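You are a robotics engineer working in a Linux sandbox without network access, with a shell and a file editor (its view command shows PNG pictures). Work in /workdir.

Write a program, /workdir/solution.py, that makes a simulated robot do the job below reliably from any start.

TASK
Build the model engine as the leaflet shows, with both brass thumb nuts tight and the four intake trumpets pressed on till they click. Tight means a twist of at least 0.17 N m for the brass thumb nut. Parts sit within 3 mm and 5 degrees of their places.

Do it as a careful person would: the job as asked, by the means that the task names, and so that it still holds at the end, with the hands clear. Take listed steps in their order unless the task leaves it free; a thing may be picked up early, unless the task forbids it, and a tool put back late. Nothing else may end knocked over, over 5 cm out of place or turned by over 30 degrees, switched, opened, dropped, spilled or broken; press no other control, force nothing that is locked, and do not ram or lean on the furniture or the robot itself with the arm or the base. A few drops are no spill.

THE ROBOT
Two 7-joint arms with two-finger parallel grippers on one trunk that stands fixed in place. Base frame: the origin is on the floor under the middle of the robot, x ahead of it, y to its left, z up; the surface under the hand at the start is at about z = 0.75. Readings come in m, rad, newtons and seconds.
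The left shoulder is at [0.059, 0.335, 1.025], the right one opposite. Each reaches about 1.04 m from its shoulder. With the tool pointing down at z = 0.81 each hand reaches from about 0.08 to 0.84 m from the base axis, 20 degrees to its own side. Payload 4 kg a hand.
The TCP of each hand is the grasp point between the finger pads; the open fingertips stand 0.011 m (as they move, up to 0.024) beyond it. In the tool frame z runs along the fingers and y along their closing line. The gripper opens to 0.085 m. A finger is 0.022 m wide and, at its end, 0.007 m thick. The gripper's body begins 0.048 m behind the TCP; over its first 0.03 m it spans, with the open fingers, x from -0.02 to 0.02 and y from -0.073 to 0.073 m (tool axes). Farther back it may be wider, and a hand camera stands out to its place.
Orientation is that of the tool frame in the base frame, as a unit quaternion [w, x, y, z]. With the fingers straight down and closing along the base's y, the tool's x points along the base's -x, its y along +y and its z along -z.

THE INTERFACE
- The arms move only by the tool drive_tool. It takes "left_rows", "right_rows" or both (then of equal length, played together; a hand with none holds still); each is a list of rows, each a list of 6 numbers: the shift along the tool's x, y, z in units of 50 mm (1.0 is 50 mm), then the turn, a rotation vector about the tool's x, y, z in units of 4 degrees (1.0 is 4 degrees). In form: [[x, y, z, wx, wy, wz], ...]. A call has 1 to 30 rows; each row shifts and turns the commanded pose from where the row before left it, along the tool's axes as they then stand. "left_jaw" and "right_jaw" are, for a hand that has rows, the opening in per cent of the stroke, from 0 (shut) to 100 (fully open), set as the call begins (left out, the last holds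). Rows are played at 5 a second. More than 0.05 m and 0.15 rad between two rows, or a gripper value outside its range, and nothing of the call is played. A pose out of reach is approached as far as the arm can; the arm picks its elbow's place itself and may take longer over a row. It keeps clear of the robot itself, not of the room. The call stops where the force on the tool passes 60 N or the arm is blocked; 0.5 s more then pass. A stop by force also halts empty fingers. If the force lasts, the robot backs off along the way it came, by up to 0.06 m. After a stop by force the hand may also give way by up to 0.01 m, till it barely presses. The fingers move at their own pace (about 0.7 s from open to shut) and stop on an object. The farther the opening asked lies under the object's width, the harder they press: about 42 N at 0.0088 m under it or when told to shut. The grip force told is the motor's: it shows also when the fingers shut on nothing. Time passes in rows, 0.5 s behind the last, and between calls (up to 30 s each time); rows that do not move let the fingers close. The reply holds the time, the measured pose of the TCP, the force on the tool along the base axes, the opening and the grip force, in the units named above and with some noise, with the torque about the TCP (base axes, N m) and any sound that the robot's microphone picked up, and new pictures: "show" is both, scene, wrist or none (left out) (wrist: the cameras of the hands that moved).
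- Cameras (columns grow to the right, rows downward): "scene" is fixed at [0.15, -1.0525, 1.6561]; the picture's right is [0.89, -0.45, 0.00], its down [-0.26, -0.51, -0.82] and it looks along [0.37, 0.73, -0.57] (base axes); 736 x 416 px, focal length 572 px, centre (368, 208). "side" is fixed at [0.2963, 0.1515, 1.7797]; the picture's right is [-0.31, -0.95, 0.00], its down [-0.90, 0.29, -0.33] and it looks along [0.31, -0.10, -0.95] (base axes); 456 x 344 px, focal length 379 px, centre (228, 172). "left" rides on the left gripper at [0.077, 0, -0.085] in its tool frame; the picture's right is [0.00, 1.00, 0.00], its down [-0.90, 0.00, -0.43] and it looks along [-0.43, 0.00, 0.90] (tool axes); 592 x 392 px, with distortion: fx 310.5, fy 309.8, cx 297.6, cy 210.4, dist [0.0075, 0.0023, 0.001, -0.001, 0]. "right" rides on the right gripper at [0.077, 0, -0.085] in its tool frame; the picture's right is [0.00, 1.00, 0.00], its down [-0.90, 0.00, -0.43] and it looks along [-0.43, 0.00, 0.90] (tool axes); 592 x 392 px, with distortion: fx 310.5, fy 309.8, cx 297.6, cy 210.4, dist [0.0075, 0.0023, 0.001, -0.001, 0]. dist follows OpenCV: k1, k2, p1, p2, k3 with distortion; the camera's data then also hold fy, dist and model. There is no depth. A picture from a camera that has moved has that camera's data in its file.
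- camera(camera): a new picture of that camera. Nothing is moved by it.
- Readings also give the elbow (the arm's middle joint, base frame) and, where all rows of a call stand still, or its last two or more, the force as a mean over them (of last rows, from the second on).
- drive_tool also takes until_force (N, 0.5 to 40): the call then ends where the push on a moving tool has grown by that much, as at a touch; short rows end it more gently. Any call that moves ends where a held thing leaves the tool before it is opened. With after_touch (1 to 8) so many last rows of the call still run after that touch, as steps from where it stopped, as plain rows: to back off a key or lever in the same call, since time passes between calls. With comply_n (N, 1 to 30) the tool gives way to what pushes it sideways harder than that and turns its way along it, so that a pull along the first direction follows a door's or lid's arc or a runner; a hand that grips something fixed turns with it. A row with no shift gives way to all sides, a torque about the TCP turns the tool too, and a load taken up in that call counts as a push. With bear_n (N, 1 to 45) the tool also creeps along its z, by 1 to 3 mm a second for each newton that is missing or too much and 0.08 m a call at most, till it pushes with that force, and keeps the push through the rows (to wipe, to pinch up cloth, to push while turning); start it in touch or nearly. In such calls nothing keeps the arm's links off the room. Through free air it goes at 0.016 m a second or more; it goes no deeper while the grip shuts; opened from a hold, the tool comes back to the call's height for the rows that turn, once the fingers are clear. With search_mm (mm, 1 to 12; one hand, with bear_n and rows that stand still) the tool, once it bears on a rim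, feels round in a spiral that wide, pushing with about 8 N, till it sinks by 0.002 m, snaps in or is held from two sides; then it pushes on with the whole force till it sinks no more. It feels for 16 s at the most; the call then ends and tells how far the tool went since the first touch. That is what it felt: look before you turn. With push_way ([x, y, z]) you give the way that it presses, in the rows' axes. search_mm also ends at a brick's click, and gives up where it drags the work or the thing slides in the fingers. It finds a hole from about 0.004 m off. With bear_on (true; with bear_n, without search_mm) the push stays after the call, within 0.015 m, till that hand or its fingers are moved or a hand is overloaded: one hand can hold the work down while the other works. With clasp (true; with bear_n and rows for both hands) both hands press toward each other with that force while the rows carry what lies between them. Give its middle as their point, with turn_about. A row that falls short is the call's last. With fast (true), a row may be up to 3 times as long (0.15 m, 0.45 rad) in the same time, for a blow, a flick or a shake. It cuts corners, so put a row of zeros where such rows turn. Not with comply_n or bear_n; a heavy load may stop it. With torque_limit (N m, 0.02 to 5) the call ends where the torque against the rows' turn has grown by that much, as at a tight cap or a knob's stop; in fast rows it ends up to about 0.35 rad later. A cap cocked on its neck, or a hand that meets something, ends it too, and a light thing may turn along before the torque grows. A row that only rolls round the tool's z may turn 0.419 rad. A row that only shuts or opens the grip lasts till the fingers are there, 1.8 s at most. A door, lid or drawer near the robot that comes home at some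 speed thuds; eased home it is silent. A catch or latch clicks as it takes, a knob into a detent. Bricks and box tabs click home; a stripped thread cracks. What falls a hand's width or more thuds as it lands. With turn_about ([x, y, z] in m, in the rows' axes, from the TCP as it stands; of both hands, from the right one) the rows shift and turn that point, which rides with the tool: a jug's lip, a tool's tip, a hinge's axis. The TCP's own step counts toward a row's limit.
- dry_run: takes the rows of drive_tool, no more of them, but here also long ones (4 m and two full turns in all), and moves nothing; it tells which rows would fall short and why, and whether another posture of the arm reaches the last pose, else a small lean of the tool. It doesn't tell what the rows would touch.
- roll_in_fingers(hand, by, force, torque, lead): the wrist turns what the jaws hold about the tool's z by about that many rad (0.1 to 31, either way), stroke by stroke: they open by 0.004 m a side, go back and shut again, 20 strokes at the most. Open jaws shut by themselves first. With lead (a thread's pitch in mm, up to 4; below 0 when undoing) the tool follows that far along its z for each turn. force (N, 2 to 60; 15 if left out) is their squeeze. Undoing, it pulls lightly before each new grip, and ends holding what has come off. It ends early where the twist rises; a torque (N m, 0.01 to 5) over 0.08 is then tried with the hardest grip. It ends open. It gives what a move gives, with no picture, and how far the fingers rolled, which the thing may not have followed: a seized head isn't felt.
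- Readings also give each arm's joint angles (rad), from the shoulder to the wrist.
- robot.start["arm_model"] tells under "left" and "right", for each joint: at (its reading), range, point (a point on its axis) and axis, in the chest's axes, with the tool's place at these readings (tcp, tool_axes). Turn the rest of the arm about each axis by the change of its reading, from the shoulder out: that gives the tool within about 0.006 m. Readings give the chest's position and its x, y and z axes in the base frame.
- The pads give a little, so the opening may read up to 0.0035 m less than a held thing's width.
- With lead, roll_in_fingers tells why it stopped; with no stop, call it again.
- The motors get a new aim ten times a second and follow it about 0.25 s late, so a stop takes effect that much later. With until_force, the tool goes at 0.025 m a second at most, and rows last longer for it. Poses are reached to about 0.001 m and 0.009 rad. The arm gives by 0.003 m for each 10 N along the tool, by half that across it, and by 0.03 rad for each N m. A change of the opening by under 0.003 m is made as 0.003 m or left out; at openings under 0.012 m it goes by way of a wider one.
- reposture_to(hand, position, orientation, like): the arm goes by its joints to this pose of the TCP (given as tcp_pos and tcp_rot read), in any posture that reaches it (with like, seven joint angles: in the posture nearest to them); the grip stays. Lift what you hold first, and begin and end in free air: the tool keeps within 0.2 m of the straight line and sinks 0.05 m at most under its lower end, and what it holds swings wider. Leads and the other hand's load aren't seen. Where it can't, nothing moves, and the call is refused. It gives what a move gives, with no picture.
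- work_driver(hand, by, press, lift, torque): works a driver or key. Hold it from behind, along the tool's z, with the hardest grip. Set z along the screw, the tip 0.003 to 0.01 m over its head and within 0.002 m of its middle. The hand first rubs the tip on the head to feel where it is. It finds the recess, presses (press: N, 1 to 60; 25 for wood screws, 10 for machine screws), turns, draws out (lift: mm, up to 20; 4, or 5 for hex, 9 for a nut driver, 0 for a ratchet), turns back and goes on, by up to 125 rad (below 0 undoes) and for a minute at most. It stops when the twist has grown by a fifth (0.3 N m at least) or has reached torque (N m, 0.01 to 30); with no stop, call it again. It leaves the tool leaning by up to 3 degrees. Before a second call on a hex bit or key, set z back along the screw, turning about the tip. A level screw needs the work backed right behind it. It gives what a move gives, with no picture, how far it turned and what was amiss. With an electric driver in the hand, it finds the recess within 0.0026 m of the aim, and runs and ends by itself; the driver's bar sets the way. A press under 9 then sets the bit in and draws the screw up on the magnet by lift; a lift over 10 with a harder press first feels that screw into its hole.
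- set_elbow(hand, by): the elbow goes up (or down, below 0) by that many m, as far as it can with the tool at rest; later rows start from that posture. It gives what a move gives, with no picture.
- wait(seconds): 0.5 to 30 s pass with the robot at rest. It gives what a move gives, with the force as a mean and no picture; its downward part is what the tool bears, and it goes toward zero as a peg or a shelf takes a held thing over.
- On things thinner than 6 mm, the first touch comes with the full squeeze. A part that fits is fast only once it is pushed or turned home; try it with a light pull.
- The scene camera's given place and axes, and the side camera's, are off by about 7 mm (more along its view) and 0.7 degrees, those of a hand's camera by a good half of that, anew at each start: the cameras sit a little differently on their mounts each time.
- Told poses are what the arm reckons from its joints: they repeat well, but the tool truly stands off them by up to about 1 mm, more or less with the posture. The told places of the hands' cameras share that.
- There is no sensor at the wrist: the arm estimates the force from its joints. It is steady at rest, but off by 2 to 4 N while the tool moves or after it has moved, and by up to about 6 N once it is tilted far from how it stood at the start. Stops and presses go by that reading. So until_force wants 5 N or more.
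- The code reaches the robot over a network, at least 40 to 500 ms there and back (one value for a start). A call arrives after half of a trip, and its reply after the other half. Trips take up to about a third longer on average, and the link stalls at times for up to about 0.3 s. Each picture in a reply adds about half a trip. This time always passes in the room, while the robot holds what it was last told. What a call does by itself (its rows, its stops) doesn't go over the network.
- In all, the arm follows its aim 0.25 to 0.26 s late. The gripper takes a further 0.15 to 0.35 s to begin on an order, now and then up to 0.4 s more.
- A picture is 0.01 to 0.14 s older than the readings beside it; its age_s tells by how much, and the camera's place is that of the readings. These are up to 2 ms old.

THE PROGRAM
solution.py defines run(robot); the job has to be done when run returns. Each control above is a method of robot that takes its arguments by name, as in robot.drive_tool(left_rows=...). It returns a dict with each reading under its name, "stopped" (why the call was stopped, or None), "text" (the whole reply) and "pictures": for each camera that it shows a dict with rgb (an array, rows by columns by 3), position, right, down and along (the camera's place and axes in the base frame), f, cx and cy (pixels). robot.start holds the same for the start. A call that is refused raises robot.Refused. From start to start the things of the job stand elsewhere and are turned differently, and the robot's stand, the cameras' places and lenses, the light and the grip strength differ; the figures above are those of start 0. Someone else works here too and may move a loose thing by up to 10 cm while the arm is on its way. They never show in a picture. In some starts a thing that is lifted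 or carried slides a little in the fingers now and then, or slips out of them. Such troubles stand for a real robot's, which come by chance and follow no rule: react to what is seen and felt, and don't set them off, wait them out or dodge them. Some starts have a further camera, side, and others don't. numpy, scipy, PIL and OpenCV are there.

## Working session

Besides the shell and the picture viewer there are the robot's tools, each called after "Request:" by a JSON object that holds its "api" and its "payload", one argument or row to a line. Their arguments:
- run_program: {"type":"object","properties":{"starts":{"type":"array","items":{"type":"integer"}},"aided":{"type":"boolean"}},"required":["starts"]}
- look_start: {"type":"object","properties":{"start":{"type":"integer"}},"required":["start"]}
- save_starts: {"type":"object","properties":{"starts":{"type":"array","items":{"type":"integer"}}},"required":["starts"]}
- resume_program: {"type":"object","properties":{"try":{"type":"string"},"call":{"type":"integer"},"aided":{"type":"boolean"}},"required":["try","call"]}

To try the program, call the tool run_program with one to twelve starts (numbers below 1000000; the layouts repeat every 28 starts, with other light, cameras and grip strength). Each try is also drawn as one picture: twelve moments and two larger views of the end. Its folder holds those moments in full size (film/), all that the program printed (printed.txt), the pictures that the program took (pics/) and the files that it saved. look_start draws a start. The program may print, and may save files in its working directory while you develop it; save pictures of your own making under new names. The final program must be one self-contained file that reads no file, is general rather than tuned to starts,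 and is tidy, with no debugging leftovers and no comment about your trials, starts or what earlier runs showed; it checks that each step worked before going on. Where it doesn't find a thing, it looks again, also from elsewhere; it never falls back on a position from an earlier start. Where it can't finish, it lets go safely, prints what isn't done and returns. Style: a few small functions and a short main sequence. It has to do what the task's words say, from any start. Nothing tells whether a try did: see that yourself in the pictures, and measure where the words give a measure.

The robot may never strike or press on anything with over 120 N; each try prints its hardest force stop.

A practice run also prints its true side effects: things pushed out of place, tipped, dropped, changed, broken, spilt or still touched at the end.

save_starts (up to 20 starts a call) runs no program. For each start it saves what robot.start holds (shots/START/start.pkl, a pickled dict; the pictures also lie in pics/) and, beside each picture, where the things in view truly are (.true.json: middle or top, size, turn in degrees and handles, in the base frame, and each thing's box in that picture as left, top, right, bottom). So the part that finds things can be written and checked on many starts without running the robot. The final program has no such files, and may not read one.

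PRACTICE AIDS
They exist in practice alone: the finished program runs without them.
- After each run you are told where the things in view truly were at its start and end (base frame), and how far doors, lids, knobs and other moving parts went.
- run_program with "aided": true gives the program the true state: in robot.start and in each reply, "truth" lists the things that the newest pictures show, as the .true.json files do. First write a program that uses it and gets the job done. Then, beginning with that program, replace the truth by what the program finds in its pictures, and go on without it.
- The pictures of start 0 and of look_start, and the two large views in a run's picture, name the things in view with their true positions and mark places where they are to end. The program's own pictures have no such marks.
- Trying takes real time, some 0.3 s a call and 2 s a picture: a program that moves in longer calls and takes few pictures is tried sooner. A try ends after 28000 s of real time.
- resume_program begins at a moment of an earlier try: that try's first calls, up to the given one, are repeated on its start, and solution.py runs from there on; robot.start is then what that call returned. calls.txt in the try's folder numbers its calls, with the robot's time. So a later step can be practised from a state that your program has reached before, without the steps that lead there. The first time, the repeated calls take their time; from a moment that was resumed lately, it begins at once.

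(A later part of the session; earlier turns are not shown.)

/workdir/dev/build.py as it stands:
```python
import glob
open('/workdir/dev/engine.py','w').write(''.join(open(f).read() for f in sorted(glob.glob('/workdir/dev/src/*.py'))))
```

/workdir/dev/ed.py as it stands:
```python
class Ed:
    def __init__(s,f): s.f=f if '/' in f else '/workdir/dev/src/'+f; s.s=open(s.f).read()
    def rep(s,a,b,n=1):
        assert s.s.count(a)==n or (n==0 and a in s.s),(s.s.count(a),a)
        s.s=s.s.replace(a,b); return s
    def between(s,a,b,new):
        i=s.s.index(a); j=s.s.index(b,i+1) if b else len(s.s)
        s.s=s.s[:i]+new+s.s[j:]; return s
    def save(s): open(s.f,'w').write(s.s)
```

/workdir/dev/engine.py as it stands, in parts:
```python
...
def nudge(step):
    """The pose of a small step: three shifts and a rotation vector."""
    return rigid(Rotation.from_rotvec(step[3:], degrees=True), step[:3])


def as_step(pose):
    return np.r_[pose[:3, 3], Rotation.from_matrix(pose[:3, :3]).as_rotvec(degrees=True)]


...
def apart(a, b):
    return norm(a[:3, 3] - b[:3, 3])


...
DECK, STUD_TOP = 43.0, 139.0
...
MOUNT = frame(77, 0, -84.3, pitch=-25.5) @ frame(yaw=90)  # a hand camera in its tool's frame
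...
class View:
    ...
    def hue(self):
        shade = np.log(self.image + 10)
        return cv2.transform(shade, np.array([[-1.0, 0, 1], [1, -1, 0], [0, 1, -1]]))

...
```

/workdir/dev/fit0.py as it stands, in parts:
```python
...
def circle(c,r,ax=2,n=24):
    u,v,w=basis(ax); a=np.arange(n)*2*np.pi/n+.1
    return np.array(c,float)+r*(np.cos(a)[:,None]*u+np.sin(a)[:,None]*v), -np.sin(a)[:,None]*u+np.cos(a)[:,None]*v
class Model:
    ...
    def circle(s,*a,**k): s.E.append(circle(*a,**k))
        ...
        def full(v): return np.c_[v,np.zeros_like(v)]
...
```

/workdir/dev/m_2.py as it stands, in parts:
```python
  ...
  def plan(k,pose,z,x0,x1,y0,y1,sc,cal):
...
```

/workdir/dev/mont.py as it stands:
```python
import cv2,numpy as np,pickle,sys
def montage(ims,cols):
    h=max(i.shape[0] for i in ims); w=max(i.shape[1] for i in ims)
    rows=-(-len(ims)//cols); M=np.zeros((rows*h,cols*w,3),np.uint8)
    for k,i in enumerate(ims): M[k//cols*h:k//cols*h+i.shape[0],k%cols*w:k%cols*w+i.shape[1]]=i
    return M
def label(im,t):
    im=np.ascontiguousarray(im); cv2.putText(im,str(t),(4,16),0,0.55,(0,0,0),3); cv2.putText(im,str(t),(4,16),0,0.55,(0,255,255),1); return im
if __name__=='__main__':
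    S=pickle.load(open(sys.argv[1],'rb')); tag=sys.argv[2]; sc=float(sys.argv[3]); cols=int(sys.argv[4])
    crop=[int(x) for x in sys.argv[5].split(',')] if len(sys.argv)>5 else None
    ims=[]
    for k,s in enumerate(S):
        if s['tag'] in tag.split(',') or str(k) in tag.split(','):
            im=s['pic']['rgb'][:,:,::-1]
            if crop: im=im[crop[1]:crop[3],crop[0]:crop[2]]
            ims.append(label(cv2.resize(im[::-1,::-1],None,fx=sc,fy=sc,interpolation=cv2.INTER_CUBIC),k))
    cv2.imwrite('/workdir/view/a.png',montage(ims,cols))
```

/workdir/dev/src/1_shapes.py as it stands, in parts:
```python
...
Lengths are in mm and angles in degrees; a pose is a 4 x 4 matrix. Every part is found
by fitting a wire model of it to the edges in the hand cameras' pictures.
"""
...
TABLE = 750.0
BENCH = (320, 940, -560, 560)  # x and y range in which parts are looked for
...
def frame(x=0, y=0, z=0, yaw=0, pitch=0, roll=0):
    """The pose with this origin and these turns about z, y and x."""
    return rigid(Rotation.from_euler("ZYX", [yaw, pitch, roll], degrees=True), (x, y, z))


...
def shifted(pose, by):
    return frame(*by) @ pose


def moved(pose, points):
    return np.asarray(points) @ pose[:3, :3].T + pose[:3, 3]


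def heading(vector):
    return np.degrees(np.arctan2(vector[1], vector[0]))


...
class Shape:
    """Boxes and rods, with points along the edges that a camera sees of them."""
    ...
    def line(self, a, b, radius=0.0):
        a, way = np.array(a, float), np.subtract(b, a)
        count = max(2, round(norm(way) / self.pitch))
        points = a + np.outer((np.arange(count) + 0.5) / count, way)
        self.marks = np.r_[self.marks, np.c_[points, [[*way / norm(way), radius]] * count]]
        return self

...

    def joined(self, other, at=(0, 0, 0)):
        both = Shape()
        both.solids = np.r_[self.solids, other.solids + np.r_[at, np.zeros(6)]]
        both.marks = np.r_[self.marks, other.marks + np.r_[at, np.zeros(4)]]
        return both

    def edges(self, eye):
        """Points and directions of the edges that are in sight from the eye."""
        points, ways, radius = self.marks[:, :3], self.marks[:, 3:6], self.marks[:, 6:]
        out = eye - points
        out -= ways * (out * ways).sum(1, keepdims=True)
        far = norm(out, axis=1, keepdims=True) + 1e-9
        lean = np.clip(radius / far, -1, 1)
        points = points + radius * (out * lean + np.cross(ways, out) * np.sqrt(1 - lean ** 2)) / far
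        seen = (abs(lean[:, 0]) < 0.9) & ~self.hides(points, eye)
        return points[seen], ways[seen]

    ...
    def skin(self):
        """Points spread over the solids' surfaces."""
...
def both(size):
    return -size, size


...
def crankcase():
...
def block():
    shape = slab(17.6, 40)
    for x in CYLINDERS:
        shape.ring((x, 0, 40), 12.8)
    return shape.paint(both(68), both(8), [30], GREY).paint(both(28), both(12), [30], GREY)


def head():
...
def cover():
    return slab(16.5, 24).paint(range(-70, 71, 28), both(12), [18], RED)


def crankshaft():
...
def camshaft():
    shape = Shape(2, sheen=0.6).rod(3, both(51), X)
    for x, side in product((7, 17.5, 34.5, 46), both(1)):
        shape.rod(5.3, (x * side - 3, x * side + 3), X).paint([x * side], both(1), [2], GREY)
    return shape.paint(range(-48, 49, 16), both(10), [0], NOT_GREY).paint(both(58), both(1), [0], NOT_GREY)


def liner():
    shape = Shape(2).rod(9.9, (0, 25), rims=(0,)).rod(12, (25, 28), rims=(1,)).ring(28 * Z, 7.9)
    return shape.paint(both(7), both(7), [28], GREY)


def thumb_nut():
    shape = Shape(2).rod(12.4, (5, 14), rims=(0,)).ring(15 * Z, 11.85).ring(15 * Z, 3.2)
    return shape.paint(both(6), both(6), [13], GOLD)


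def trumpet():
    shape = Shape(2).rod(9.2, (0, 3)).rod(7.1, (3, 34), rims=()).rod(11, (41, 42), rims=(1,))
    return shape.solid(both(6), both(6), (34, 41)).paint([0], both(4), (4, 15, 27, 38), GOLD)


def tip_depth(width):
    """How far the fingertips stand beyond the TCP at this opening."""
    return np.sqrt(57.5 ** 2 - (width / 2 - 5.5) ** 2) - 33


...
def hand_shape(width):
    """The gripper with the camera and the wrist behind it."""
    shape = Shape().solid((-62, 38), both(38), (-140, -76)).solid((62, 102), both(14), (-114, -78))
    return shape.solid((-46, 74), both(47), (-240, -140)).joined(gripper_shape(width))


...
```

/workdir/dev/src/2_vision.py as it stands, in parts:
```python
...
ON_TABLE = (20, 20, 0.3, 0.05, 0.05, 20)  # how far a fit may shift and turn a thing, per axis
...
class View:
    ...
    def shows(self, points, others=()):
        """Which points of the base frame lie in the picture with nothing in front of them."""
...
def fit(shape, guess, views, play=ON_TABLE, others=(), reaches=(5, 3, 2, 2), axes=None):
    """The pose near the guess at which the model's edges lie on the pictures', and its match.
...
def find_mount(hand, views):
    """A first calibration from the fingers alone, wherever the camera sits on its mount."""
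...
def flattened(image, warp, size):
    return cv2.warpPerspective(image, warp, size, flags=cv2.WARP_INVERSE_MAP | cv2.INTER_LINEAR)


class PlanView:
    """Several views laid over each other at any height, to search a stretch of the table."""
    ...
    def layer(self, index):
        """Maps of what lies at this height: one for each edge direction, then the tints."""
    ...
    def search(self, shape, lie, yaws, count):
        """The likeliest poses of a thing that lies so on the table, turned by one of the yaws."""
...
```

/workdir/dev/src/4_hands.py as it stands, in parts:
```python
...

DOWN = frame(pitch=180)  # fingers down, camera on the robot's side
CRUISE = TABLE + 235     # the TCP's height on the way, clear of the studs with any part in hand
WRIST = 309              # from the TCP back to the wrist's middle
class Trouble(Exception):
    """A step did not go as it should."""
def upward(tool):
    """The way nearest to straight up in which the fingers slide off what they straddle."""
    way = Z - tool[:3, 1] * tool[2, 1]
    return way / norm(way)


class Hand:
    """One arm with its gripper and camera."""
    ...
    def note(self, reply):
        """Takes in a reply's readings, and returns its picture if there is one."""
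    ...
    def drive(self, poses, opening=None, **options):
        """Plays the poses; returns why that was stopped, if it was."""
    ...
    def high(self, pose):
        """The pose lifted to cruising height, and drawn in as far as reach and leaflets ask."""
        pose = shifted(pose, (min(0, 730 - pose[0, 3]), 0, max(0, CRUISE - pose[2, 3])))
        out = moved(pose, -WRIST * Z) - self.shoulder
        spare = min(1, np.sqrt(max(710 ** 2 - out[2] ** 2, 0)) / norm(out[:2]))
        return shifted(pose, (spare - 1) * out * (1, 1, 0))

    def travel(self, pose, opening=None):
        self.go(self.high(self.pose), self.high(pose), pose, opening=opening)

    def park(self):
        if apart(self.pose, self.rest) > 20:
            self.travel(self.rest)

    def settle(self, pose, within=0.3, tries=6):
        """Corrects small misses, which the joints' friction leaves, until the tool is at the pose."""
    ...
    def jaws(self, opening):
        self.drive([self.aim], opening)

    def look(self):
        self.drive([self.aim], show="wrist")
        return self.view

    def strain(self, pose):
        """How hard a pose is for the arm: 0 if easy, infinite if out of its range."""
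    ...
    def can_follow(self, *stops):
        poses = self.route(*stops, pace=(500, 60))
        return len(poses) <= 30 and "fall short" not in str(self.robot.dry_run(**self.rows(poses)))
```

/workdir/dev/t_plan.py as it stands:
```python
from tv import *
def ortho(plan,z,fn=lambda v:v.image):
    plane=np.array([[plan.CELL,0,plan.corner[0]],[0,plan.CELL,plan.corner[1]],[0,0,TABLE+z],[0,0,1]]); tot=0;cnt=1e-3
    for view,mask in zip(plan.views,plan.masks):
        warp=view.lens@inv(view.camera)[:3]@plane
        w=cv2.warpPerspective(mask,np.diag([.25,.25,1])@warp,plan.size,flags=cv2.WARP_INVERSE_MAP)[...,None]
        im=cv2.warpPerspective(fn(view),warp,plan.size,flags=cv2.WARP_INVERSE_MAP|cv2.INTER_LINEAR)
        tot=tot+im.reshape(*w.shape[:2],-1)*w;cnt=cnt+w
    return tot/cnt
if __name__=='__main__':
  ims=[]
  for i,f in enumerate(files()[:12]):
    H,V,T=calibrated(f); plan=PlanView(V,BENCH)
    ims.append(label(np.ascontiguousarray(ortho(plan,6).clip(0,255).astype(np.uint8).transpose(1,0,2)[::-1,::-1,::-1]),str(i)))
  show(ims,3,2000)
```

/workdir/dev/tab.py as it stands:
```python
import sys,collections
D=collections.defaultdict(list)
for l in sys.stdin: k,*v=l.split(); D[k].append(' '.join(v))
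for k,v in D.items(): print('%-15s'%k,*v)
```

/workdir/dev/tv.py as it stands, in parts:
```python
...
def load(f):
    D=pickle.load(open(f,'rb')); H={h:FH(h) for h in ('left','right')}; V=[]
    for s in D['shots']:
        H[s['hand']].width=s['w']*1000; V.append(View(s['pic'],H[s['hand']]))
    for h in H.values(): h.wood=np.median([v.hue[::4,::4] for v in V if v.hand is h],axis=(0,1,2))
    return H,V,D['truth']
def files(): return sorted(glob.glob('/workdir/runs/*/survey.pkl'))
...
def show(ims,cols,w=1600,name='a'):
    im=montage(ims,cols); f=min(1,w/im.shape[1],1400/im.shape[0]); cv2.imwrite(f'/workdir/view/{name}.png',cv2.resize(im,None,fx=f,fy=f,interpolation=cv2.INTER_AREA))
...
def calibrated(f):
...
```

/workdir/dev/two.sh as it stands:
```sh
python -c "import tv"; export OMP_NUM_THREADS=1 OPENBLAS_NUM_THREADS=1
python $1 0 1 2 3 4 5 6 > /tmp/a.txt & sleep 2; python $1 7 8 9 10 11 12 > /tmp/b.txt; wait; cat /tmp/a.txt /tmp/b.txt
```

```bash
cd /workdir/dev; cat > t_leaf.py <<'E'
from t_plan import *
H,V,T=calibrated(files()[8])
def plane_imgs(x0,th,yaw=0):
    P=frame(x0,-60,750,yaw)@frame(pitch=th); out=[]
    A=P@np.array([[0,0,0],[-1.5,0,330],[0,-1.5,420],[0,0,1]])
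    for v in V:
        w=v.lens@inv(v.camera)[:3]@A
        g=np.dstack([*np.meshgrid(np.arange(440),np.arange(300)),np.ones((300,440))]).reshape(-1,3)
        pts=(g@A.T)[:,:3]; ok=(v.shows(pts)&(moved(inv(v.camera),pts)[:,2]>50)).reshape(300,440)
        out.append((flattened(v.image,w,(440,300)),ok))
    return out
R=[]
for x0 in range(790,830,5):
  for th in range(8,30,3):
    o=plane_imgs(x0,th); s=sum(im*ok[...,None] for im,ok in o); n=sum(ok*1 for im,ok in o); m=s/np.maximum(n,1)[...,None]
    var=sum((((im-m)**2).sum(2)*ok) for im,ok in o); sel=(n>1); sel[:,:120]=0; sel[:,320:]=0; sel[280:]=0
    R.append((var[sel].sum()/(n[sel]-1).sum(),x0,th))
print(sorted(R)[:5]); _,x0,th=min(R); o=plane_imgs(x0,th); m=sum(im*ok[...,None] for im,ok in o)/np.maximum(sum(ok*1 for im,ok in o),1)[...,None]
cv2.imwrite('/workdir/view/a.png',cv2.resize(m[...,::-1].clip(0,255).astype(np.uint8),None,fx=2,fy=2))
E
python t_leaf.py
```

```text
[(np.float64(1512.5704554037904), 795, 29), (np.float64(1618.9075604612747), 800, 29), (np.float64(1647.308998882745), 800, 26), (np.float64(2075.8058507121705), 805, 23), (np.float64(2138.626461032959), 805, 26)]
```

View /workdir/view/a.png

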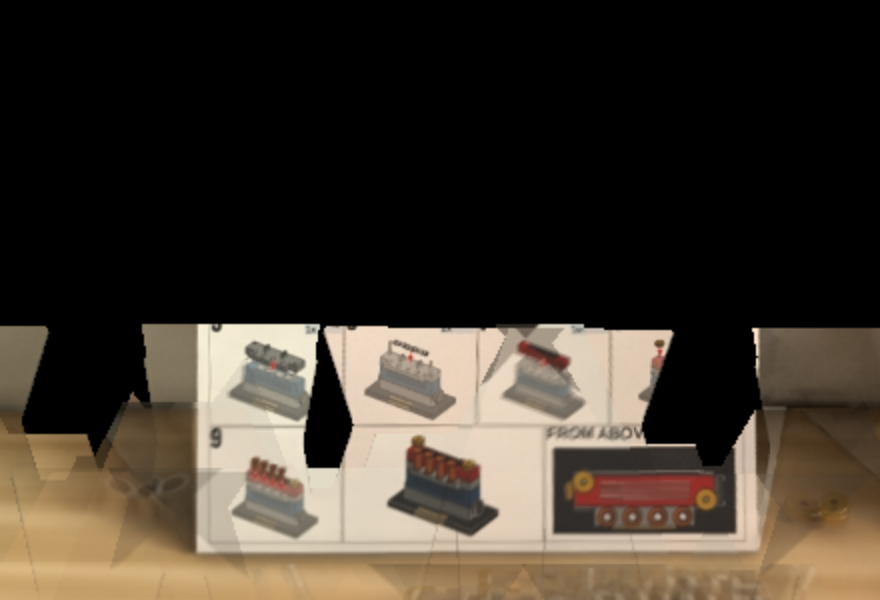

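```bash
cd /workdir/dev; python - <<'E'
from ed import Ed
e=Ed('2_vision.py')
e.s+='''
    def clutter(self):
        """Points on whatever else is on the table: other kits, the wooden rest and the leaning leaflets."""
        def maps(index):
            return [one[self.RIM:-self.RIM, self.RIM:-self.RIM] for one in self.layer(index)[self.WAYS:]]

        def points(mask, z):
            return np.c_[self.corner + 4 * self.CELL * np.argwhere(mask[::4, ::4])[:, ::-1], np.full(mask[::4, ::4].sum(), z)]

        found, filled = [], True
        for index in range(10):
            filled &= cv2.blur(np.max(maps(index), axis=0), (3, 3)) > 0.7
            found.append(points(filled, TABLE + index * self.LAYER))
        grey, other = maps(0)[0], cv2.blur(np.max(maps(0), axis=0), (41, 21))
        edge = cv2.blur(np.roll(grey, -3, 1) - np.roll(grey, 3, 1), (1, 31))
        feet = points((edge > 0.55) & (np.roll(other, -22, 1) > 0.65), TABLE)
        found += [feet[feet[:, 0] > 750] + (0.53 * z, 0, z) for z in range(0, 260, 15)]
        return np.vstack(found)
'''
e.save()
E
cat > t_clut.py <<'E'
from t_plan import *
poses=pickle.load(open('poses.pkl','rb')); K={k.name:k for k in KINDS}; ims=[]
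for f in files()[:9]:
    H,V,T=calibrated(f); t=time.time(); plan=PlanView(V,BENCH,[(K[n].shape,p) for n,p in poses[f]]); C=plan.clutter(); print(len(C),round(time.time()-t,1),end='; ')
    im=ortho(PlanView(V,BENCH),6).clip(0,255).astype(np.uint8)[...,::-1].copy()
    for x,y,z in C[np.argsort(C[:,2])]:
        if z<800 or z==810: cv2.circle(im,(int((x-320)/1.5),int((y+560)/1.5)),1,(255,0,255) if z==810 else (0,int(255-(z-750)*5),int((z-750)*5)),-1)
    ims.append(np.ascontiguousarray(im.transpose(1,0,2)[::-1,::-1]))
show(ims,3,2000)
E
python t_clut.py
```

```text
19907 3.9; 10366 3.8; 15562 3.5; 15486 4.1; 16449 4.8; 21607 4.9; 19829 6.4; 20652 7.4; 17094 5.7; 
```

View /workdir/view/a.png

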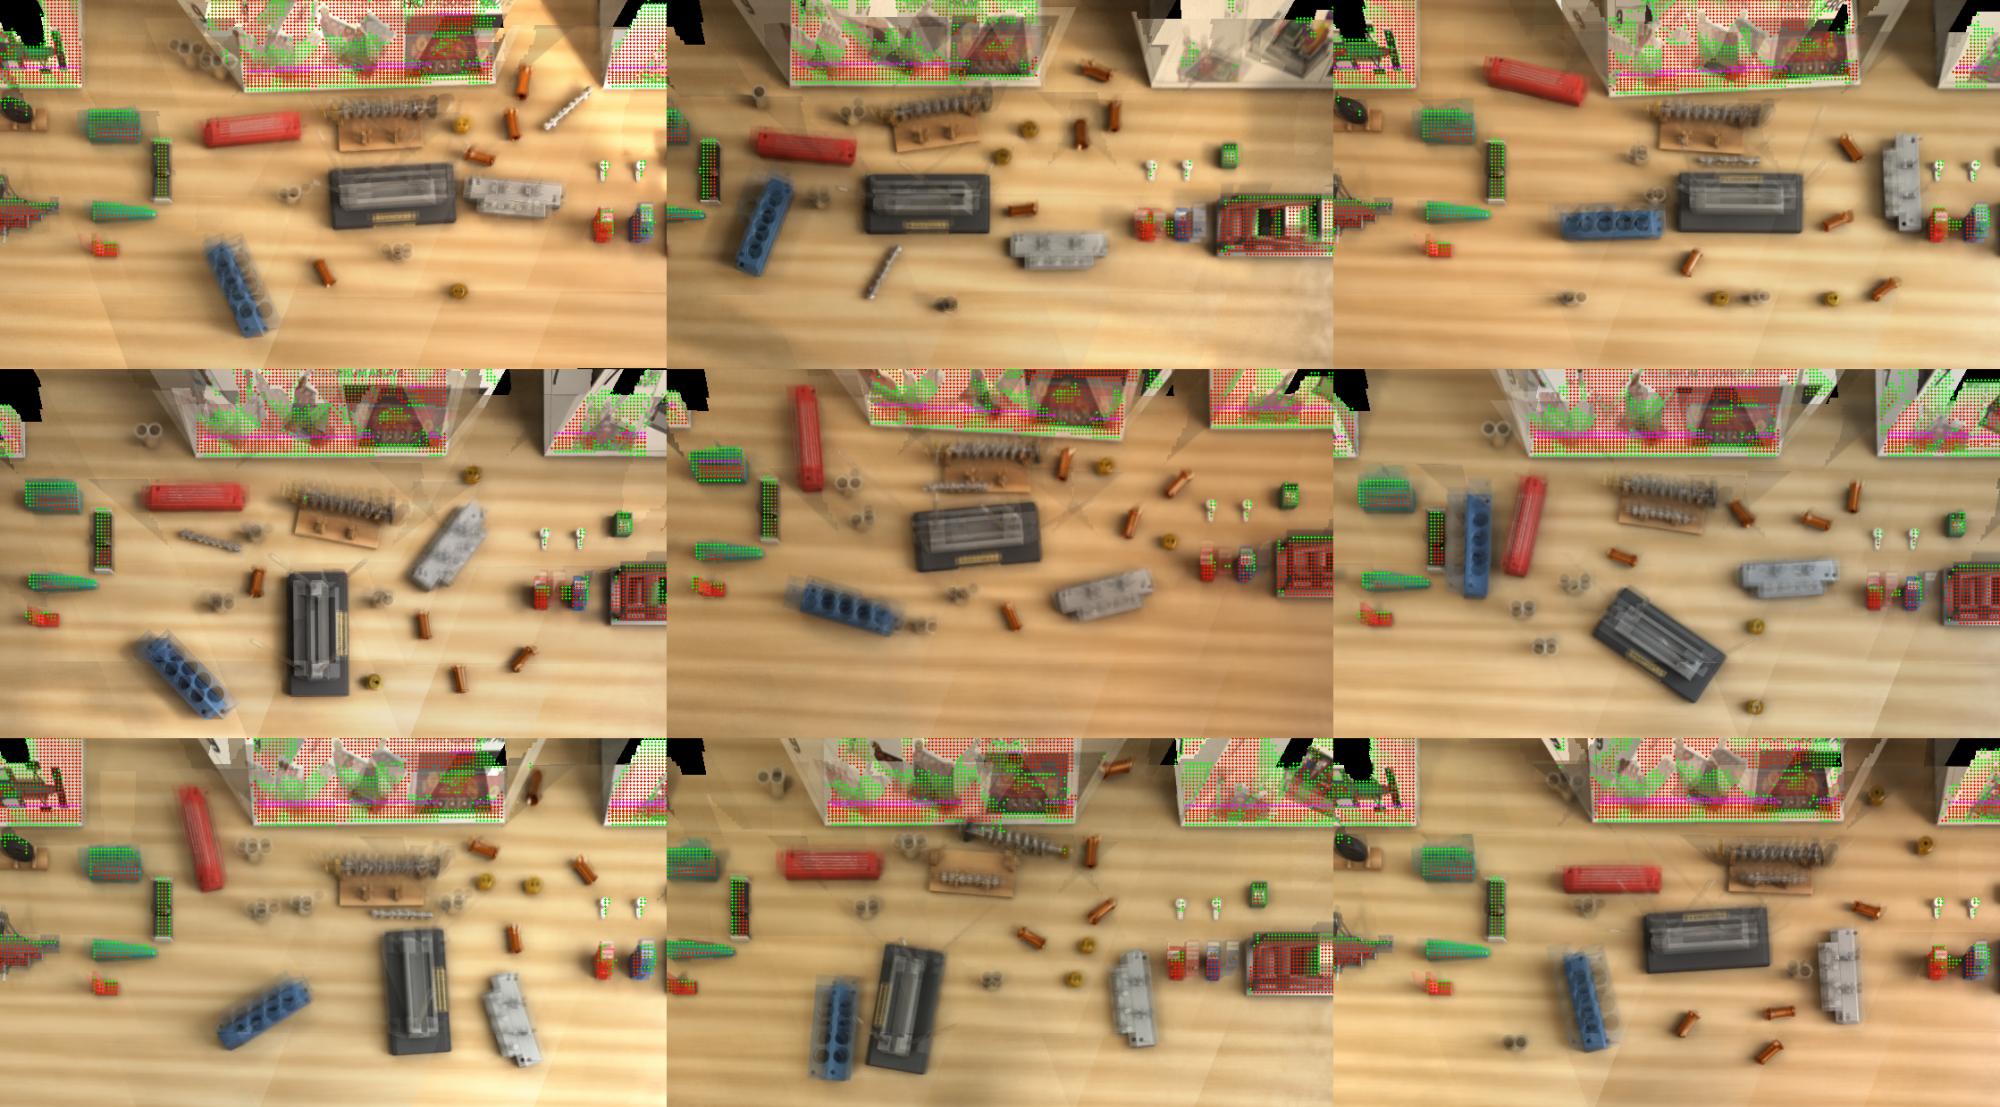

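```bash
cd /workdir; df -h . | tail -1; du -sh runs; ls runs/007_start1 runs/007_start1/pics | head -30; cat runs/007_start1/calls.txt; cat runs/007_start1/pics/*right.json | head -c 700
```

```text
/dev/vda        252G  1.9G   80G   3% /
325M	runs
runs/007_start1:
calls.txt
film
film.png
mounts.pkl
pics
printed.txt
solution.py
survey.pkl

runs/007_start1/pics:
000_left.json
000_left.png
000_right.json
000_right.png
000_scene.json
000_scene.png
000_side.json
000_side.png
001_left.json
001_left.png
001_right.json
001_right.png
002_left.json
002_left.png
002_right.json
002_right.png
003_left.json
003_left.png
003_right.json
1 2.2 s drive_tool
2 4.5 s drive_tool
3 6.9 s drive_tool
4 9.4 s drive_tool
5 11.8 s drive_tool
6 14.1 s drive_tool
{"position": [0.4428, -0.1603, 1.1142], "right": [0.0019, 1.0, -0.0023], "down": [0.9034, -0.0007, 0.4288], "along": [0.4288, -0.0029, -0.9034], "f": 310.5, "cx": 297.6, "cy": 210.4, "fy": 309.8, "dist": [0.0075, 0.0023, 0.001, -0.001, 0], "model": "radial", "age_s": 0.097}{"position": [0.3533, -0.0994, 1.0541], "right": [0.001, 1.0, -0.0039], "down": [0.9029, 0.0007, 0.4298], "along": [0.4298, -0.0039, -0.9029], "f": 310.5, "cx": 297.6, "cy": 210.4, "fy": 309.8, "dist": [0.0075, 0.0023, 0.001, -0.001, 0], "model": "radial", "age_s": 0.084}{"position": [0.3541, -0.3603, 1.053], "right": [0.0006, 1.0, 0.0035], "down": [0.902, -0.002, 0.4317], "along": [0.4317, 0.0029, -0.902], "f": 310.5, "cx
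```

```bash
cd /workdir/dev; python - <<'E'
from ed import Ed
e=Ed('2_vision.py')
e.rep("""        return np.vstack(found)
""","""        return np.vstack(found)
""")
e.rep("""        grey, other = maps(0)[0]""","""        found = [layer[layer[:, 0] < 770] for layer in found]
        grey, other = maps(0)[0]""").rep("edge > 0.55","edge > 0.45").rep("-22, 1) > 0.65","-22, 1) > 0.55")
e.save()
E
cat > src/3_parts.py <<'E'


# ---------------------------------------------------------------- the parts

DOWN = frame(pitch=180)  # fingers down, camera on the robot's side


@dataclass(eq=False)
class Grip:
    held: np.ndarray  # the part's pose in the tool's frame
    width: float
    final: bool       # whether the part can be fitted to the engine in this grip


@dataclass(eq=False)
class Kind:
    """A kind of part: its model, and how it may lie and be taken."""
    name: str
    shape: Shape
    count: int
    lies: list                                 # (pose on the table, yaws to try, play of the fit)
    grips: list = field(default_factory=list)
    twins: list = field(default_factory=list)  # turns that leave it as it is
    rocks: list = field(default_factory=list)  # leans that the closing fingers may give it


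@dataclass(eq=False)
class Part:
    kind: Kind
    pose: np.ndarray
    play: tuple = ON_TABLE


def turned(lie, step, play=ON_TABLE, ends=(0, 180)):
    return [(lie, range(end, end + 180, step), play) for end in ends]


def grips(tips, width, tilts, final, lie=np.eye(4)):
    """Grips from above on a part that lies so, tilted about the closing line by each of the tilts.
    The fingertips' lowest edge is at tips."""
    found = []
    for tilt, yaw in product(tilts, (0, 180)):
        fingertips = frame(*tips, pitch=tilt) @ frame(yaw=yaw) @ DOWN
        tool = shifted(fingertips, 11 * abs(np.sin(np.radians(tilt))) * Z) @ frame(z=-tip_depth(width))
        found.append(Grip(inv(tool) @ lie, width, abs(tilt) <= final))
    return found


def rocking(y, z):
    return [frame(y=y, z=z, roll=roll) @ frame(y=-y, z=-z) for roll in both(10)]


SLOPING = (20, 20, 8, 0.01, 8, 20)  # a shaft lies on the table, on a wooden rest or half on each
STANDING = [(frame(), [0], ON_TABLE[:5] + (0.01,))]
TOPPLED = frame(-21, 0, 9.2, pitch=87.5)
TILTS = (0, -10, 10, -20, 20, -30, 30)
FLIPS = [frame(), frame(yaw=180)]
ROLLS = [frame(roll=roll) for roll in TILTS]
SPINS = [frame(yaw=yaw) for yaw in range(0, 360, 15)]

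CRANKCASE = Kind("crankcase", crankcase(), 1, turned(frame(), 3))
BLOCK = Kind("cylinder block", block(), 1, turned(frame(), 3, ends=[0]),
             grips((0, 0, 12), 35.2, TILTS, 20), FLIPS, rocking(0, 25))
HEAD = Kind("cylinder head", head(), 1, turned(frame(), 3),
            grips((0, -10.7, 4), 56.6, TILTS, 20), [frame()], rocking(-10.7, 14))
COVER = Kind("cam cover", cover(), 1, turned(frame(), 3, ends=[0]),
             grips((0, 0, 10), 33.5, TILTS, 20), FLIPS, rocking(0, 17))
CRANKSHAFT = Kind("crankshaft", crankshaft(), 1,
                  turned(frame(z=13.5, pitch=-2.4), 3, SLOPING) + turned(frame(z=24), 3, SLOPING),
                  grips((14, 0, -5), 23, TILTS, 10), ROLLS)
CAMSHAFT = Kind("camshaft", camshaft(), 1,
                turned(frame(z=6.5), 4, SLOPING, [0]) + turned(frame(z=17), 4, SLOPING, [0]),
                grips((0, 0, -4.5), 12.5, TILTS, 10), [flip @ roll for flip in FLIPS for roll in ROLLS])
LINER = Kind("cylinder liner", liner(), 4, STANDING, grips((0, 0, 20), 24, TILTS, 20), SPINS)
NUT = Kind("thumb nut", thumb_nut(), 2, STANDING, grips((0, 0, 3), 25, TILTS, 0), SPINS)
TRUMPET = Kind("intake trumpet", trumpet(), 4, STANDING + turned(TOPPLED, 10),
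               grips((0, 0, 32), 22, TILTS, 0)
               + grips((-7, 0, 2), 14.2, (35, 45, 55), 0, TOPPLED)
               + grips((-3, 0, 2), 14.2, TILTS, -1, TOPPLED), SPINS)
KINDS = (CRANKCASE, BLOCK, COVER, HEAD, CRANKSHAFT, CAMSHAFT, TRUMPET, LINER, NUT)


def candidates(kind, shape, plan, tries=3):
    """(match, part) for the places where the views seem to show this kind of part, best first."""
    found = []
    for lie, yaws, play in kind.lies:
        for guess in plan.search(shape, lie, yaws, tries * kind.count):
            pose, score = fit(shape, guess, plan.views, play, plan.others, axes=guess @ inv(lie))
            found.append((score, Part(kind, pose, play)))
    return sorted(found, key=lambda entry: -entry[0])
E
python - <<'E'
from ed import Ed
Ed('4_hands.py').rep("DOWN = frame(pitch=180)  # fingers down, camera on the robot's side\n","").save()
E
python - <<'E'
from tv import *
# check trumpet grips: tool axis in trumpet frame
for g in TRUMPET.grips[::2]:
    t=inv(g.held); print(np.round(t[:3,2],2), np.round(moved(t,tip_depth(g.width)*Z),1), g.final)
E
```

```text
[ 0.  0. -1.] [ 0.  0. 32.] True
[ 0.17  0.   -0.98] [-0.   0.  33.9] False
[-0.17  0.   -0.98] [-0.   0.  33.9] False
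[ 0.34  0.   -0.94] [-0.   0.  35.8] False
[-0.34  0.   -0.94] [-0.   0.  35.8] False
[ 0.5   0.   -0.87] [ 0.   0.  37.5] False
[-0.5   0.   -0.87] [-0.   0.  37.5] False
[ 0.79  0.   -0.61] [ 1.5  0.  13.9] False
[ 0.68  0.   -0.74] [ 0.  0. 14.] False
[ 0.54  0.   -0.84] [-1.2  0.  14.1] False
[ 1.    0.   -0.04] [ 8.   0.  17.7] False
[0.99 0.   0.13] [ 6.1  0.  17.8] False
[ 0.98  0.   -0.22] [ 6.1  0.  17.8] False
[0.95 0.   0.3 ] [ 4.2  0.  17.8] False
[ 0.92  0.   -0.38] [ 4.2  0.  17.8] False
[0.89 0.   0.46] [ 2.5  0.  17.9] False
[ 0.84  0.   -0.54] [ 2.5  0.  17.9] False
```

```bash
cd /workdir/dev; python - <<'E'
from ed import Ed
e=Ed('3_parts.py')
e.between("def grips(","def rocking",'''def grips(tips, floor, width, tilts, final, lie=np.eye(4)):
    """Grips from above on a part that lies so, tilted about the closing line by each of the tilts.
    The fingertips are at tips, or as much higher as keeps their corners above the floor."""
    found = []
    for tilt, yaw in product(tilts, (0, 180)):
        height = max(tips[2], floor + 11 * abs(np.sin(np.radians(tilt))))
        tool = frame(*tips[:2], height, pitch=tilt) @ frame(yaw=yaw) @ DOWN @ frame(z=-tip_depth(width))
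        found.append(Grip(inv(tool) @ lie, width, abs(tilt) <= final))
    return found


''')
for a,b in (("(0, 0, 12), ","4"),("(0, -10.7, 4), ","2"),("(0, 0, 10), ","9"),("(14, 0, -5), ","-8"),("(0, 0, -4.5), ","-4.5"),("(0, 0, 20), ","2"),("(0, 0, 3), ","2"),("(0, 0, 32), ","2"),("(-7, 0, 2), ","2"),("(-3, 0, 2), ","2")):
    e.rep("grips("+a,"grips("+a+b+", ")
e.save()
E
cat > src/5_plan.py <<'E'


# ---------------------------------------------------------------- planning

SPARE = 13  # how much wider than a part the fingers open to take it


@dataclass(eq=False)
class Plan:
    """A way to take a part and bring it somewhere."""
    cost: float
    hand: Hand
    grip: Grip
    part: Part
    turn: np.ndarray  # from the part as it lies to the part as it is gripped
    goal: np.ndarray

    @property
    def pick(self):
        return self.part.pose @ self.turn @ inv(self.grip.held)

    @property
    def place(self):
        return self.goal @ inv(self.grip.held)


def backed(tool, by):
    return shifted(tool, by * upward(tool))


def crowding(tool, width, cloud):
    """A cost for how near the hand at this pose comes to the cloud's points and to the table."""
    shape, points = hand_shape(round(width)), moved(inv(tool), cloud)
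    points = points[(abs(points - (20, 0, -100)) < (100, 95, 145)).all(1)]
    gap = shape.gap(points).min(initial=99)
    floor = moved(tool, shape.skin)[:, 2] - TABLE - np.where(shape.skin[:, 2] > -40, 0.5, 10)
    return min(max(12 - gap, 0) ** 2 / 25, 20) + 20 * (gap < 1) + 100 * (floor.min() < 0)


def effort(hand, tool, width, cloud, rise=60):
    """A cost for coming down to this pose from cruising height."""
    above = backed(tool, rise)
    cost = hand.strain(tool) + 0.3 * min(hand.strain(above), 50) + crowding(tool, width, cloud[:0])
    if cost > 60:
        return np.inf
    between = shifted(above, (hand.high(above) - above)[:3, 3] / 2)
    near = cloud[norm(cloud[:, :2] - tool[:2, 3], axis=1) < 260]
    return cost + max(crowding(pose, width, near) for pose in (tool, backed(tool, 20), above, between))


def ways_to_take(hands, part, cloud):
    """For each hand and grip, the cheapest way to take the part: {(hand, grip): (cost, turn)}."""
    kind, best = part.kind, {}
    turns = [(0, twin) for twin in kind.twins] + [(4, twin @ rock) for twin in kind.twins for rock in kind.rocks]
    for hand, grip in product(hands, kind.grips):
        best[hand, grip] = min(((extra + effort(hand, part.pose @ turn @ inv(grip.held), grip.width + SPARE, cloud), turn)
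                                for extra, turn in turns), key=lambda way: way[0])
    return {key: way for key, way in best.items() if way[0] < np.inf}


def transfers(part, takes, goals, cloud, final):
    """Plans that bring the part to one of the goals, cheapest first."""
    plans = []
    for (hand, grip), (cost, turn) in takes.items():
        if grip.final or not final:
            tools = [goal @ inv(grip.held) for goal in goals]
            efforts = [effort(hand, tool, grip.width + 6, cloud) for tool in tools]
            plans.append(Plan(cost + min(efforts), hand, grip, part, turn, goals[np.argmin(efforts)]))
    return sorted((plan for plan in plans if plan.cost < np.inf), key=lambda plan: plan.cost)
E
cat > src/6_shop.py <<'E'


# ---------------------------------------------------------------- the workshop

SURVEY = ((430, 360, 0, 85), (430, 100, 0, 17), (560, 100, 0, 85),  # the left hand's x, y, tilt and opening
          (680, 100, 12, 47), (680, 360, 12, 85), (560, 360, 0, 17))
FOUND = 0.22  # the least match at which a part counts as seen


class Workshop:
    """The two hands, and what is known of the engine and of the parts on the table."""

    def __init__(self, robot):
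        self.robot = robot
        self.hands = [Hand(robot, "left"), Hand(robot, "right")]
        self.built = CRANKCASE.shape                      # the engine as far as it stands
        self.wanted = {kind: kind.count for kind in KINDS}  # how many are still on the table
        self.engine, self.loose, self.clutter = None, [], np.zeros((0, 3))

    def sweep(self, offset=(0, 0), yaw=0):
        """Pictures of the whole bench, taken with both hands side by side."""
        views = []
        for hand in self.hands:
            hand.go(hand.high(hand.pose))
        for x, y, tilt, opening in SURVEY:
            routes = [hand.route(frame(x + offset[0], y + offset[1] - 230 * (1 + hand.side), CRUISE - 10, pitch=-tilt)
                                 @ frame(yaw=-yaw * hand.side) @ DOWN) for hand in self.hands]
            count = max(map(len, routes))
            for first in range(0, count, 30):
                order = {"show": "wrist"} if first + 30 >= count else {}
                for hand, route in zip(self.hands, routes):
                    poses = (route + route[-1:] * count)[first:min(count, first + 30)]
                    order |= hand.order(poses, None if hand.part else opening)
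                reply = self.robot.drive_tool(**order)
                seen = [hand.note(reply) for hand in self.hands]
            views += seen
        return views

    def calibrate(self, views):
        own = [[view for view in views if view.hand is hand] for hand in self.hands]
        for hand, its in zip(self.hands, own):
            hand.wood = np.median([view.hue[::4, ::4] for view in its], axis=(0, 1, 2))
            find_mount(hand, its)
        score, case = candidates(CRANKCASE, self.built, PlanView(views, BENCH))[0]
        for hand, its in zip(self.hands, own):
            calibrate(hand, its, self.built, fit(self.built, case.pose, its)[0])

    def locate(self, views):
        """Finds the engine and the loose parts in the views; returns the kinds that are missing."""
        found, shapes, missing = [], [], []
        for kind in KINDS:
            if kind in (CRANKCASE, HEAD, CRANKSHAFT, CAMSHAFT):
                plan = PlanView(views, BENCH, list(shapes))
            shape, wanted = self.built if kind is CRANKCASE else kind.shape, self.wanted[kind]
            for score, part in candidates(kind, shape, plan) if wanted else []:
                points = moved(part.pose, shape.skin)
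                overlap = max((np.mean(other.gap(moved(inv(pose), points)) < 1) for other, pose in shapes), default=0)
                if wanted and score > FOUND and overlap < 0.2:
                    found.append(part), shapes.append((shape, part.pose))
                    wanted -= 1
            missing += [kind] * wanted
        self.engine = next((part for part in found if part.kind is CRANKCASE), None)
        self.loose = [part for part in found if part.kind is not CRANKCASE]
        self.clutter = PlanView(views, BENCH, shapes).clutter()
        return missing

    def survey(self):
        """Looks over the bench, and again from elsewhere while something is missing."""
        views = self.sweep()
        if self.hands[0].mount is MOUNT:
            self.calibrate(views)
        for offset, yaw in (((-70, 110), 30), ((-70, -110), 30)):
            if not self.locate(views):
                return
            views += self.sweep(offset, yaw)
        self.locate(views)

    def things(self, but=None):
        return [(self.built, self.engine.pose)] * (but is not self.engine) + [
            (part.kind.shape, part.pose) for part in self.loose if part is not but]

    def cloud(self, but=None):
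        return np.vstack([self.clutter] + [moved(pose, shape.skin) for shape, pose in self.things(but)])

    def choose(self, kind, seat):
        """The best plan that brings a part of this kind to its seat on the engine."""
        goals, plans = [self.engine.pose @ seat @ twin for twin in kind.twins], []
        for part in [part for part in self.loose if part.kind is kind]:
            plans += transfers(part, ways_to_take(self.hands, part, self.cloud()), goals, self.cloud(part), True)
        return sorted(plans, key=lambda plan: plan.cost)

    def spot(self, part, view):
        """Refits a part on the table to a close view."""
        level = frame(yaw=heading(part.pose[:3, 0 if part.pose[2, 2] > 0.5 else 2]))
        pose, score = fit(part.kind.shape, part.pose, [view], part.play, self.things(part), (10, 6, 3, 2, 2), level)
        if score < FOUND:
            raise Trouble(f"the {part.kind.name} is not where it was")
        part.pose = pose

    def take(self, plan):
        """Picks the plan's part up."""
        hand, part, width = plan.hand, plan.part, plan.grip.width
        for other in self.hands:
            if other is not hand:
                other.park()
        hand.travel(backed(plan.pick, 55), width + SPARE)
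        self.spot(part, hand.look())
        hand.settle(backed(plan.pick, 35), 1)
        if hand.drive(hand.line(-35 * upward(plan.pick), 6), until_force=12):
            raise Trouble(f"the hand met something on its way to the {part.kind.name}")
        hand.settle(plan.pick, 0.6, 2)
        hand.jaws(width - 12)
        hand.part, hand.held = part, inv(hand.pose) @ plan.pick @ plan.grip.held
        hand.held[1, 3] = plan.grip.held[1, 3]
        self.loose.remove(part)
        hand.drive(hand.line(55 * upward(plan.pick), 15))

    def check_held(self, hand, view):
        shape = hand.part.kind.shape
        pose, score = fit(shape, view.tool @ hand.held, [view], (3, 0.5, 1.5, 0.5, 2, 0.5), (), (10, 6, 3, 2, 2), view.tool)
        hand.held = inv(view.tool) @ pose
        return score

    def check_engine(self, hand, view):
        others = [(hand.part.kind.shape, view.tool @ hand.held)] if hand.part else []
        self.engine.pose, score = fit(self.built, self.engine.pose, [view], (5, 5, 0.7, 0.1, 0.1, 2), others, (8, 5, 3, 2, 2))
        return score
E
cat > rec.py <<'E'
"""dev recorder: wraps the robot, keeps every call and reply (pictures as png)"""
import pickle,cv2,numpy as np,time
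def pack(r):
    r=dict(r); r['pictures']={k:{**p,'rgb':cv2.imencode('.png',p['rgb'])[1].tobytes()} for k,p in (r.get('pictures') or {}).items() if k in('left','right')}; return r
def unpack(r):
    r=dict(r); r['pictures']={k:{**p,'rgb':cv2.imdecode(np.frombuffer(p['rgb'],np.uint8),1)} for k,p in r['pictures'].items()}; return r
class Rec:
    def __init__(s,robot,n=0):
        s.r=robot; s.start=robot.start; s.Refused=robot.Refused; s.n=n; s.f=open('calls.pkl','wb'); pickle.dump((n,'start',{},pack(robot.start)),s.f); s.last=robot.start
    def __getattr__(s,k):
        def call(**kw):
            s.n+=1; r=getattr(s.r,k)(**kw); pickle.dump((s.n,k,kw,pack(r)),s.f); s.f.flush()
            if k!='dry_run': s.last=r
            return r
        return call
def read(d):
    out=[]
    with open(d+'/calls.pkl','rb') as f:
        while True:
            try: out.append(pickle.load(f))
            except EOFError: return out
def state(shop):
    import engine as E
    P=lambda p:p and (p.kind.name,p.pose,p.play)
    return dict(built=(shop.built.solids,shop.built.marks,shop.built.probes),wanted={k.name:v for k,v in shop.wanted.items()},engine=P(shop.engine),loose=[P(p) for p in shop.loose],clutter=shop.clutter,
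      hands=[dict(mount=h.mount,wood=h.wood,skew=h.skew,aim=h.aim,held=h.held,part=P(h.part)) for h in shop.hands],extra={k:v for k,v in vars(shop).items() if k in('done','seated')})
def restore(shop,S):
    import engine as E
    K={k.name:k for k in E.KINDS}; P=lambda p:p and E.Part(K[p[0]],p[1],p[2])
    shop.built=E.Shape(); shop.built.solids,shop.built.marks,shop.built.probes=S['built']; shop.wanted={K[k]:v for k,v in S['wanted'].items()}
    shop.engine=P(S['engine']); shop.loose=[P(p) for p in S['loose']]; shop.clutter=S['clutter']; vars(shop).update(S.get('extra',{}))
    for h,d in zip(shop.hands,S['hands']):
        vars(h).update(d); h.part=P(d['part']); h.note({**shop.robot.start,'pictures':{}})
def checkpoint(shop,name=''):
    pickle.dump(state(shop),open('state_%d.pkl'%shop.robot.n,'wb')); print('CHECKPOINT',shop.robot.n,name)
E
python - <<'E'
from ed import Ed
Ed('1_shapes.py').between("    def joined(","    def edges(",'''    def joined(self, other, at=(0, 0, 0)):
        both = Shape()
        both.solids = np.r_[self.solids, other.solids + np.r_[at, np.zeros(6)]]
        both.marks, both.probes = np.r_[self.marks, other.marks + np.r_[at, np.zeros(4)]], self.probes
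        return both

''').save()
E
cat > t_plan2.py <<'E'
from tv import *
class FR:
    def __init__(s): s.start=pickle.load(open('/workdir/shots/0/start.pkl','rb')); s.start['pictures']={}
poses=pickle.load(open('poses.pkl','rb')); K={k.name:k for k in KINDS}
SEATS=[(CRANKSHAFT,frame(z=48)),(BLOCK,frame(z=43)),(LINER,frame(42,0,63)),(HEAD,frame(z=83)),(CAMSHAFT,frame(z=113)),(COVER,frame(z=103)),(NUT,frame(68,-10,127)),(TRUMPET,frame(42,-29,103))]
for f in [files()[int(i)] for i in sys.argv[1:]]:
    H,V,T=calibrated(f); shop=Workshop(FR()); P=[Part(K[n],p) for n,p in poses[f]]; shop.engine=P[0]; shop.loose=P[1:]
    shop.clutter=PlanView(V,BENCH,shop.things()).clutter()
    for kind,seat in SEATS:
        t=time.time(); pl=shop.choose(kind,seat); o=[]
        for part in [p for p in shop.loose if p.kind is kind]:
            q=[p for p in pl if p.part is part]
            o.append('%s%.0f(%d)'%(q[0].hand.name[0],q[0].cost,np.degrees(np.arccos(-q[0].pick[2,2]))+.5) if q else 'NONE@%d,%d'%tuple(part.pose[:2,3]))
        print(kind.name.replace(' ','_'),','.join(o) if kind.count==1 else '['+' '.join(o)+']' ,*(['%.0fs'%(time.time()-t)] if sys.argv[1]=='0' and f==files()[0] else []))
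        shop.loose=[p for p in shop.loose if p.kind is not kind]; shop.built=shop.built.joined(kind.shape,seat[:3,3])
E
time bash two.sh t_plan2.py | python tab.py
```

```text
crankshaft      r31(30) 1s l31(30) r31(20) l31(20) l32(30) l33(20) r30(30) r31(52) r32(10) r32(10) l31(20) r32(21) l30(30)
cylinder_block  r6(0) 1s l5(0) r6(0) l4(0) l6(10) l7(0) r5(0) l4(0) r6(0) l5(0) l5(0) l5(0) l5(0)
cylinder_liner  [l33(20) l32(20) r31(10) r30(0)] 13s [l31(10) l31(10) l30(0) l30(0)] [r30(0) r30(0) r30(0) r31(20)] [l31(20) l30(0) r30(0) l30(0)] [l31(10) l31(10) l30(10) l31(10)] [l30(0) l30(0) l31(20) l30(0)] [l31(10) l31(10) r31(10) r30(0)] [l30(0) l30(0) l33(20) l30(10)] [l30(0) l31(10) r30(0) l37(20)] [r30(0) l31(20) l30(0) l30(0)] [l30(0) l30(0) l30(0) l30(0)] [l30(0) l30(0) l30(0) r31(10)] [l30(10) l30(0) l30(0) l30(0)]
cylinder_head   r7(0) 0s l7(0) r7(0) r7(0) l8(20) r6(0) r6(0) r7(20) r6(0) r6(0) r7(0) r7(20) r7(0)
camshaft        r7(10) 1s l6(10) r46(1) l6(0) l36(10) l6(20) NONE@641,-116 l6(20) r7(14) r6(10) NONE@666,-37 l32(13) r7(10)
cam_cover       l9(20) 0s l8(0) l17(22) l9(10) l9(20) l7(0) l9(20) l8(0) l9(20) l8(0) l11(20) l12(0) l7(0)
thumb_nut       [r10(0) r7(0)] 5s [l12(0) r16(0)] [r7(0) r7(0)] [r13(0) r8(0)] [r11(0) NONE@773,-177] [r7(0) r7(0)] [r8(0) r8(0)] [l8(0) r8(0)] [NONE@838,-354 r13(0)] [NONE@863,-338 r8(0)] [r27(0) r9(0)] [r8(0) r8(0)] [l7(0) r8(0)]
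intake_trumpet  [NONE@497,22 NONE@705,-306 NONE@667,-266 NONE@774,-316] 6s [NONE@732,-135 NONE@808,-183 NONE@582,-16 NONE@719,-191] [NONE@670,-323 NONE@514,-52 NONE@556,-266 NONE@438,-347] [NONE@598,123 NONE@486,-157 NONE@395,-218 NONE@434,-304] [NONE@726,-282 NONE@753,-105 NONE@501,-29 NONE@656,-214] [NONE@674,-271 NONE@710,-113 NONE@698,-312 NONE@628,92] [NONE@742,-273 NONE@872,-342 NONE@696,-437 NONE@578,-307] [NONE@722,-152 NONE@591,-72 NONE@659,-186 NONE@890,-216] [NONE@655,-316 NONE@439,-22 NONE@396,-156 NONE@480,-213] [NONE@710,-292 NONE@569,-218 NONE@583,-322 NONE@629,-257] [NONE@811,-284 NONE@736,-183 NONE@430,-39 NONE@760,-246] [r6(0) NONE@410,77 NONE@630,-145 NONE@706,-145] [NONE@758,-235 NONE@500,-307 NONE@431,-179 NONE@748,-177]
real	4m28.754s
user	4m51.780s
sys	0m3.785s
```

```bash
cd /workdir/dev; cat > xp.py <<'E'
"""experiment helpers"""
import sys,time; sys.path.insert(0,'/workdir/dev')
from engine import *
from rec import *
np.set_printoptions(precision=2,suppress=True,linewidth=200)
def begin(robot,frm=None):
    if frm:
        shop=Workshop(Rec(robot,frm[1])); restore(shop,pickle.load(open('/workdir/runs/%s/state_%d.pkl'%frm,'rb')))
    else: shop=Workshop(Rec(robot)); shop.survey(); checkpoint(shop,'survey')
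    return shop
def get(shop,kind,seat,lift=0):
    for plan in shop.choose(kind,shifted(seat,lift*Z))[:10]:
        h=plan.hand
        if h.can_follow(h.high(h.pose),h.high(plan.pick),plan.pick,h.high(plan.pick),h.high(plan.place),plan.place): break
        print('cannot follow')
    p0=plan.part.pose; shop.take(plan); seat=shifted(inv(shop.engine.pose)@plan.goal,-lift*Z)
    print(kind.name,h.name,'cost %.1f'%plan.cost,'refit',as_step(inv(p0)@plan.part.pose),'width',h.width,'held',as_step(h.held@inv(plan.grip.held)),'call',shop.robot.n)
    return h,seat
def line_up(shop,h,seat,above,n=3,off=np.zeros(6),tol=0.3):
    goal=lambda: shop.engine.pose@nudge(off)@shifted(seat,above*Z)@inv(h.held)
    if apart(h.pose,goal())>60: h.travel(goal())
    for k in range(n):
        v=h.look(); e0,h0=shop.engine.pose,h.held; s1=shop.check_held(h,v); s2=shop.check_engine(h,v)
        miss=as_step(inv(goal()@h.held)@v.tool@h.held)
        print('  look',shop.robot.n,'held %.2f'%s1,as_step(h.held@inv(h0)),'eng %.2f'%s2,as_step(inv(e0)@shop.engine.pose),'miss',miss)
        if norm(miss[:2])<tol and abs(miss[5])<0.2: break
        h.settle(goal(),0.25)
def height(shop,h): return (inv(shop.engine.pose)@h.pose@h.held)[:3,3]
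def down(shop,h,by,f=8,pace=4,**k):
    st=h.drive(h.line(-by*Z,pace),until_force=f,**k); print('  down',by,'->',height(shop,h),h.force,st,h.reply.get('sound',''))
    return st
def let_go(shop,h,seat,extra=8,up=60):
    kind=h.part.kind; h.jaws(h.width+extra+2); print('  open',h.reply['text'][-100:] if 'sound' in h.reply['text'] else ''); h.part=None; h.drive(h.line(up*Z,15)); v=h.look(); shop.check_engine(h,v)
    p,s=fit(kind.shape,shop.engine.pose@seat,[v],(3,3,6,.01,2,2),[(shop.built,shop.engine.pose)],(10,6,3,2,2),shop.engine.pose)
    print('  seated %.2f'%s,as_step(inv(shop.engine.pose@seat)@p),'call',shop.robot.n)
    shop.built=shop.built.joined(kind.shape,seat[:3,3]); shop.wanted[kind]-=1; checkpoint(shop,kind.name)
E
python build.py; cat > ../solution.py <<'E'
import sys; sys.path.insert(0,'/workdir/dev')
from xp import *
def run(robot):
    shop=begin(robot)
    h,seat=get(shop,CRANKSHAFT,frame(z=39),12)
    line_up(shop,h,seat,30)
    down(shop,h,19.5)
    print(h.reply['text'])
    let_go(shop,h,seat)
    h,seat=get(shop,BLOCK,frame(z=DECK))
    line_up(shop,h,seat,102)
    checkpoint(shop,'block above')
    if not down(shop,h,14,6,2):
        down(shop,h,92,10,8)
        let_go(shop,h,seat,up=90)
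E
```

```text
(no output)
```

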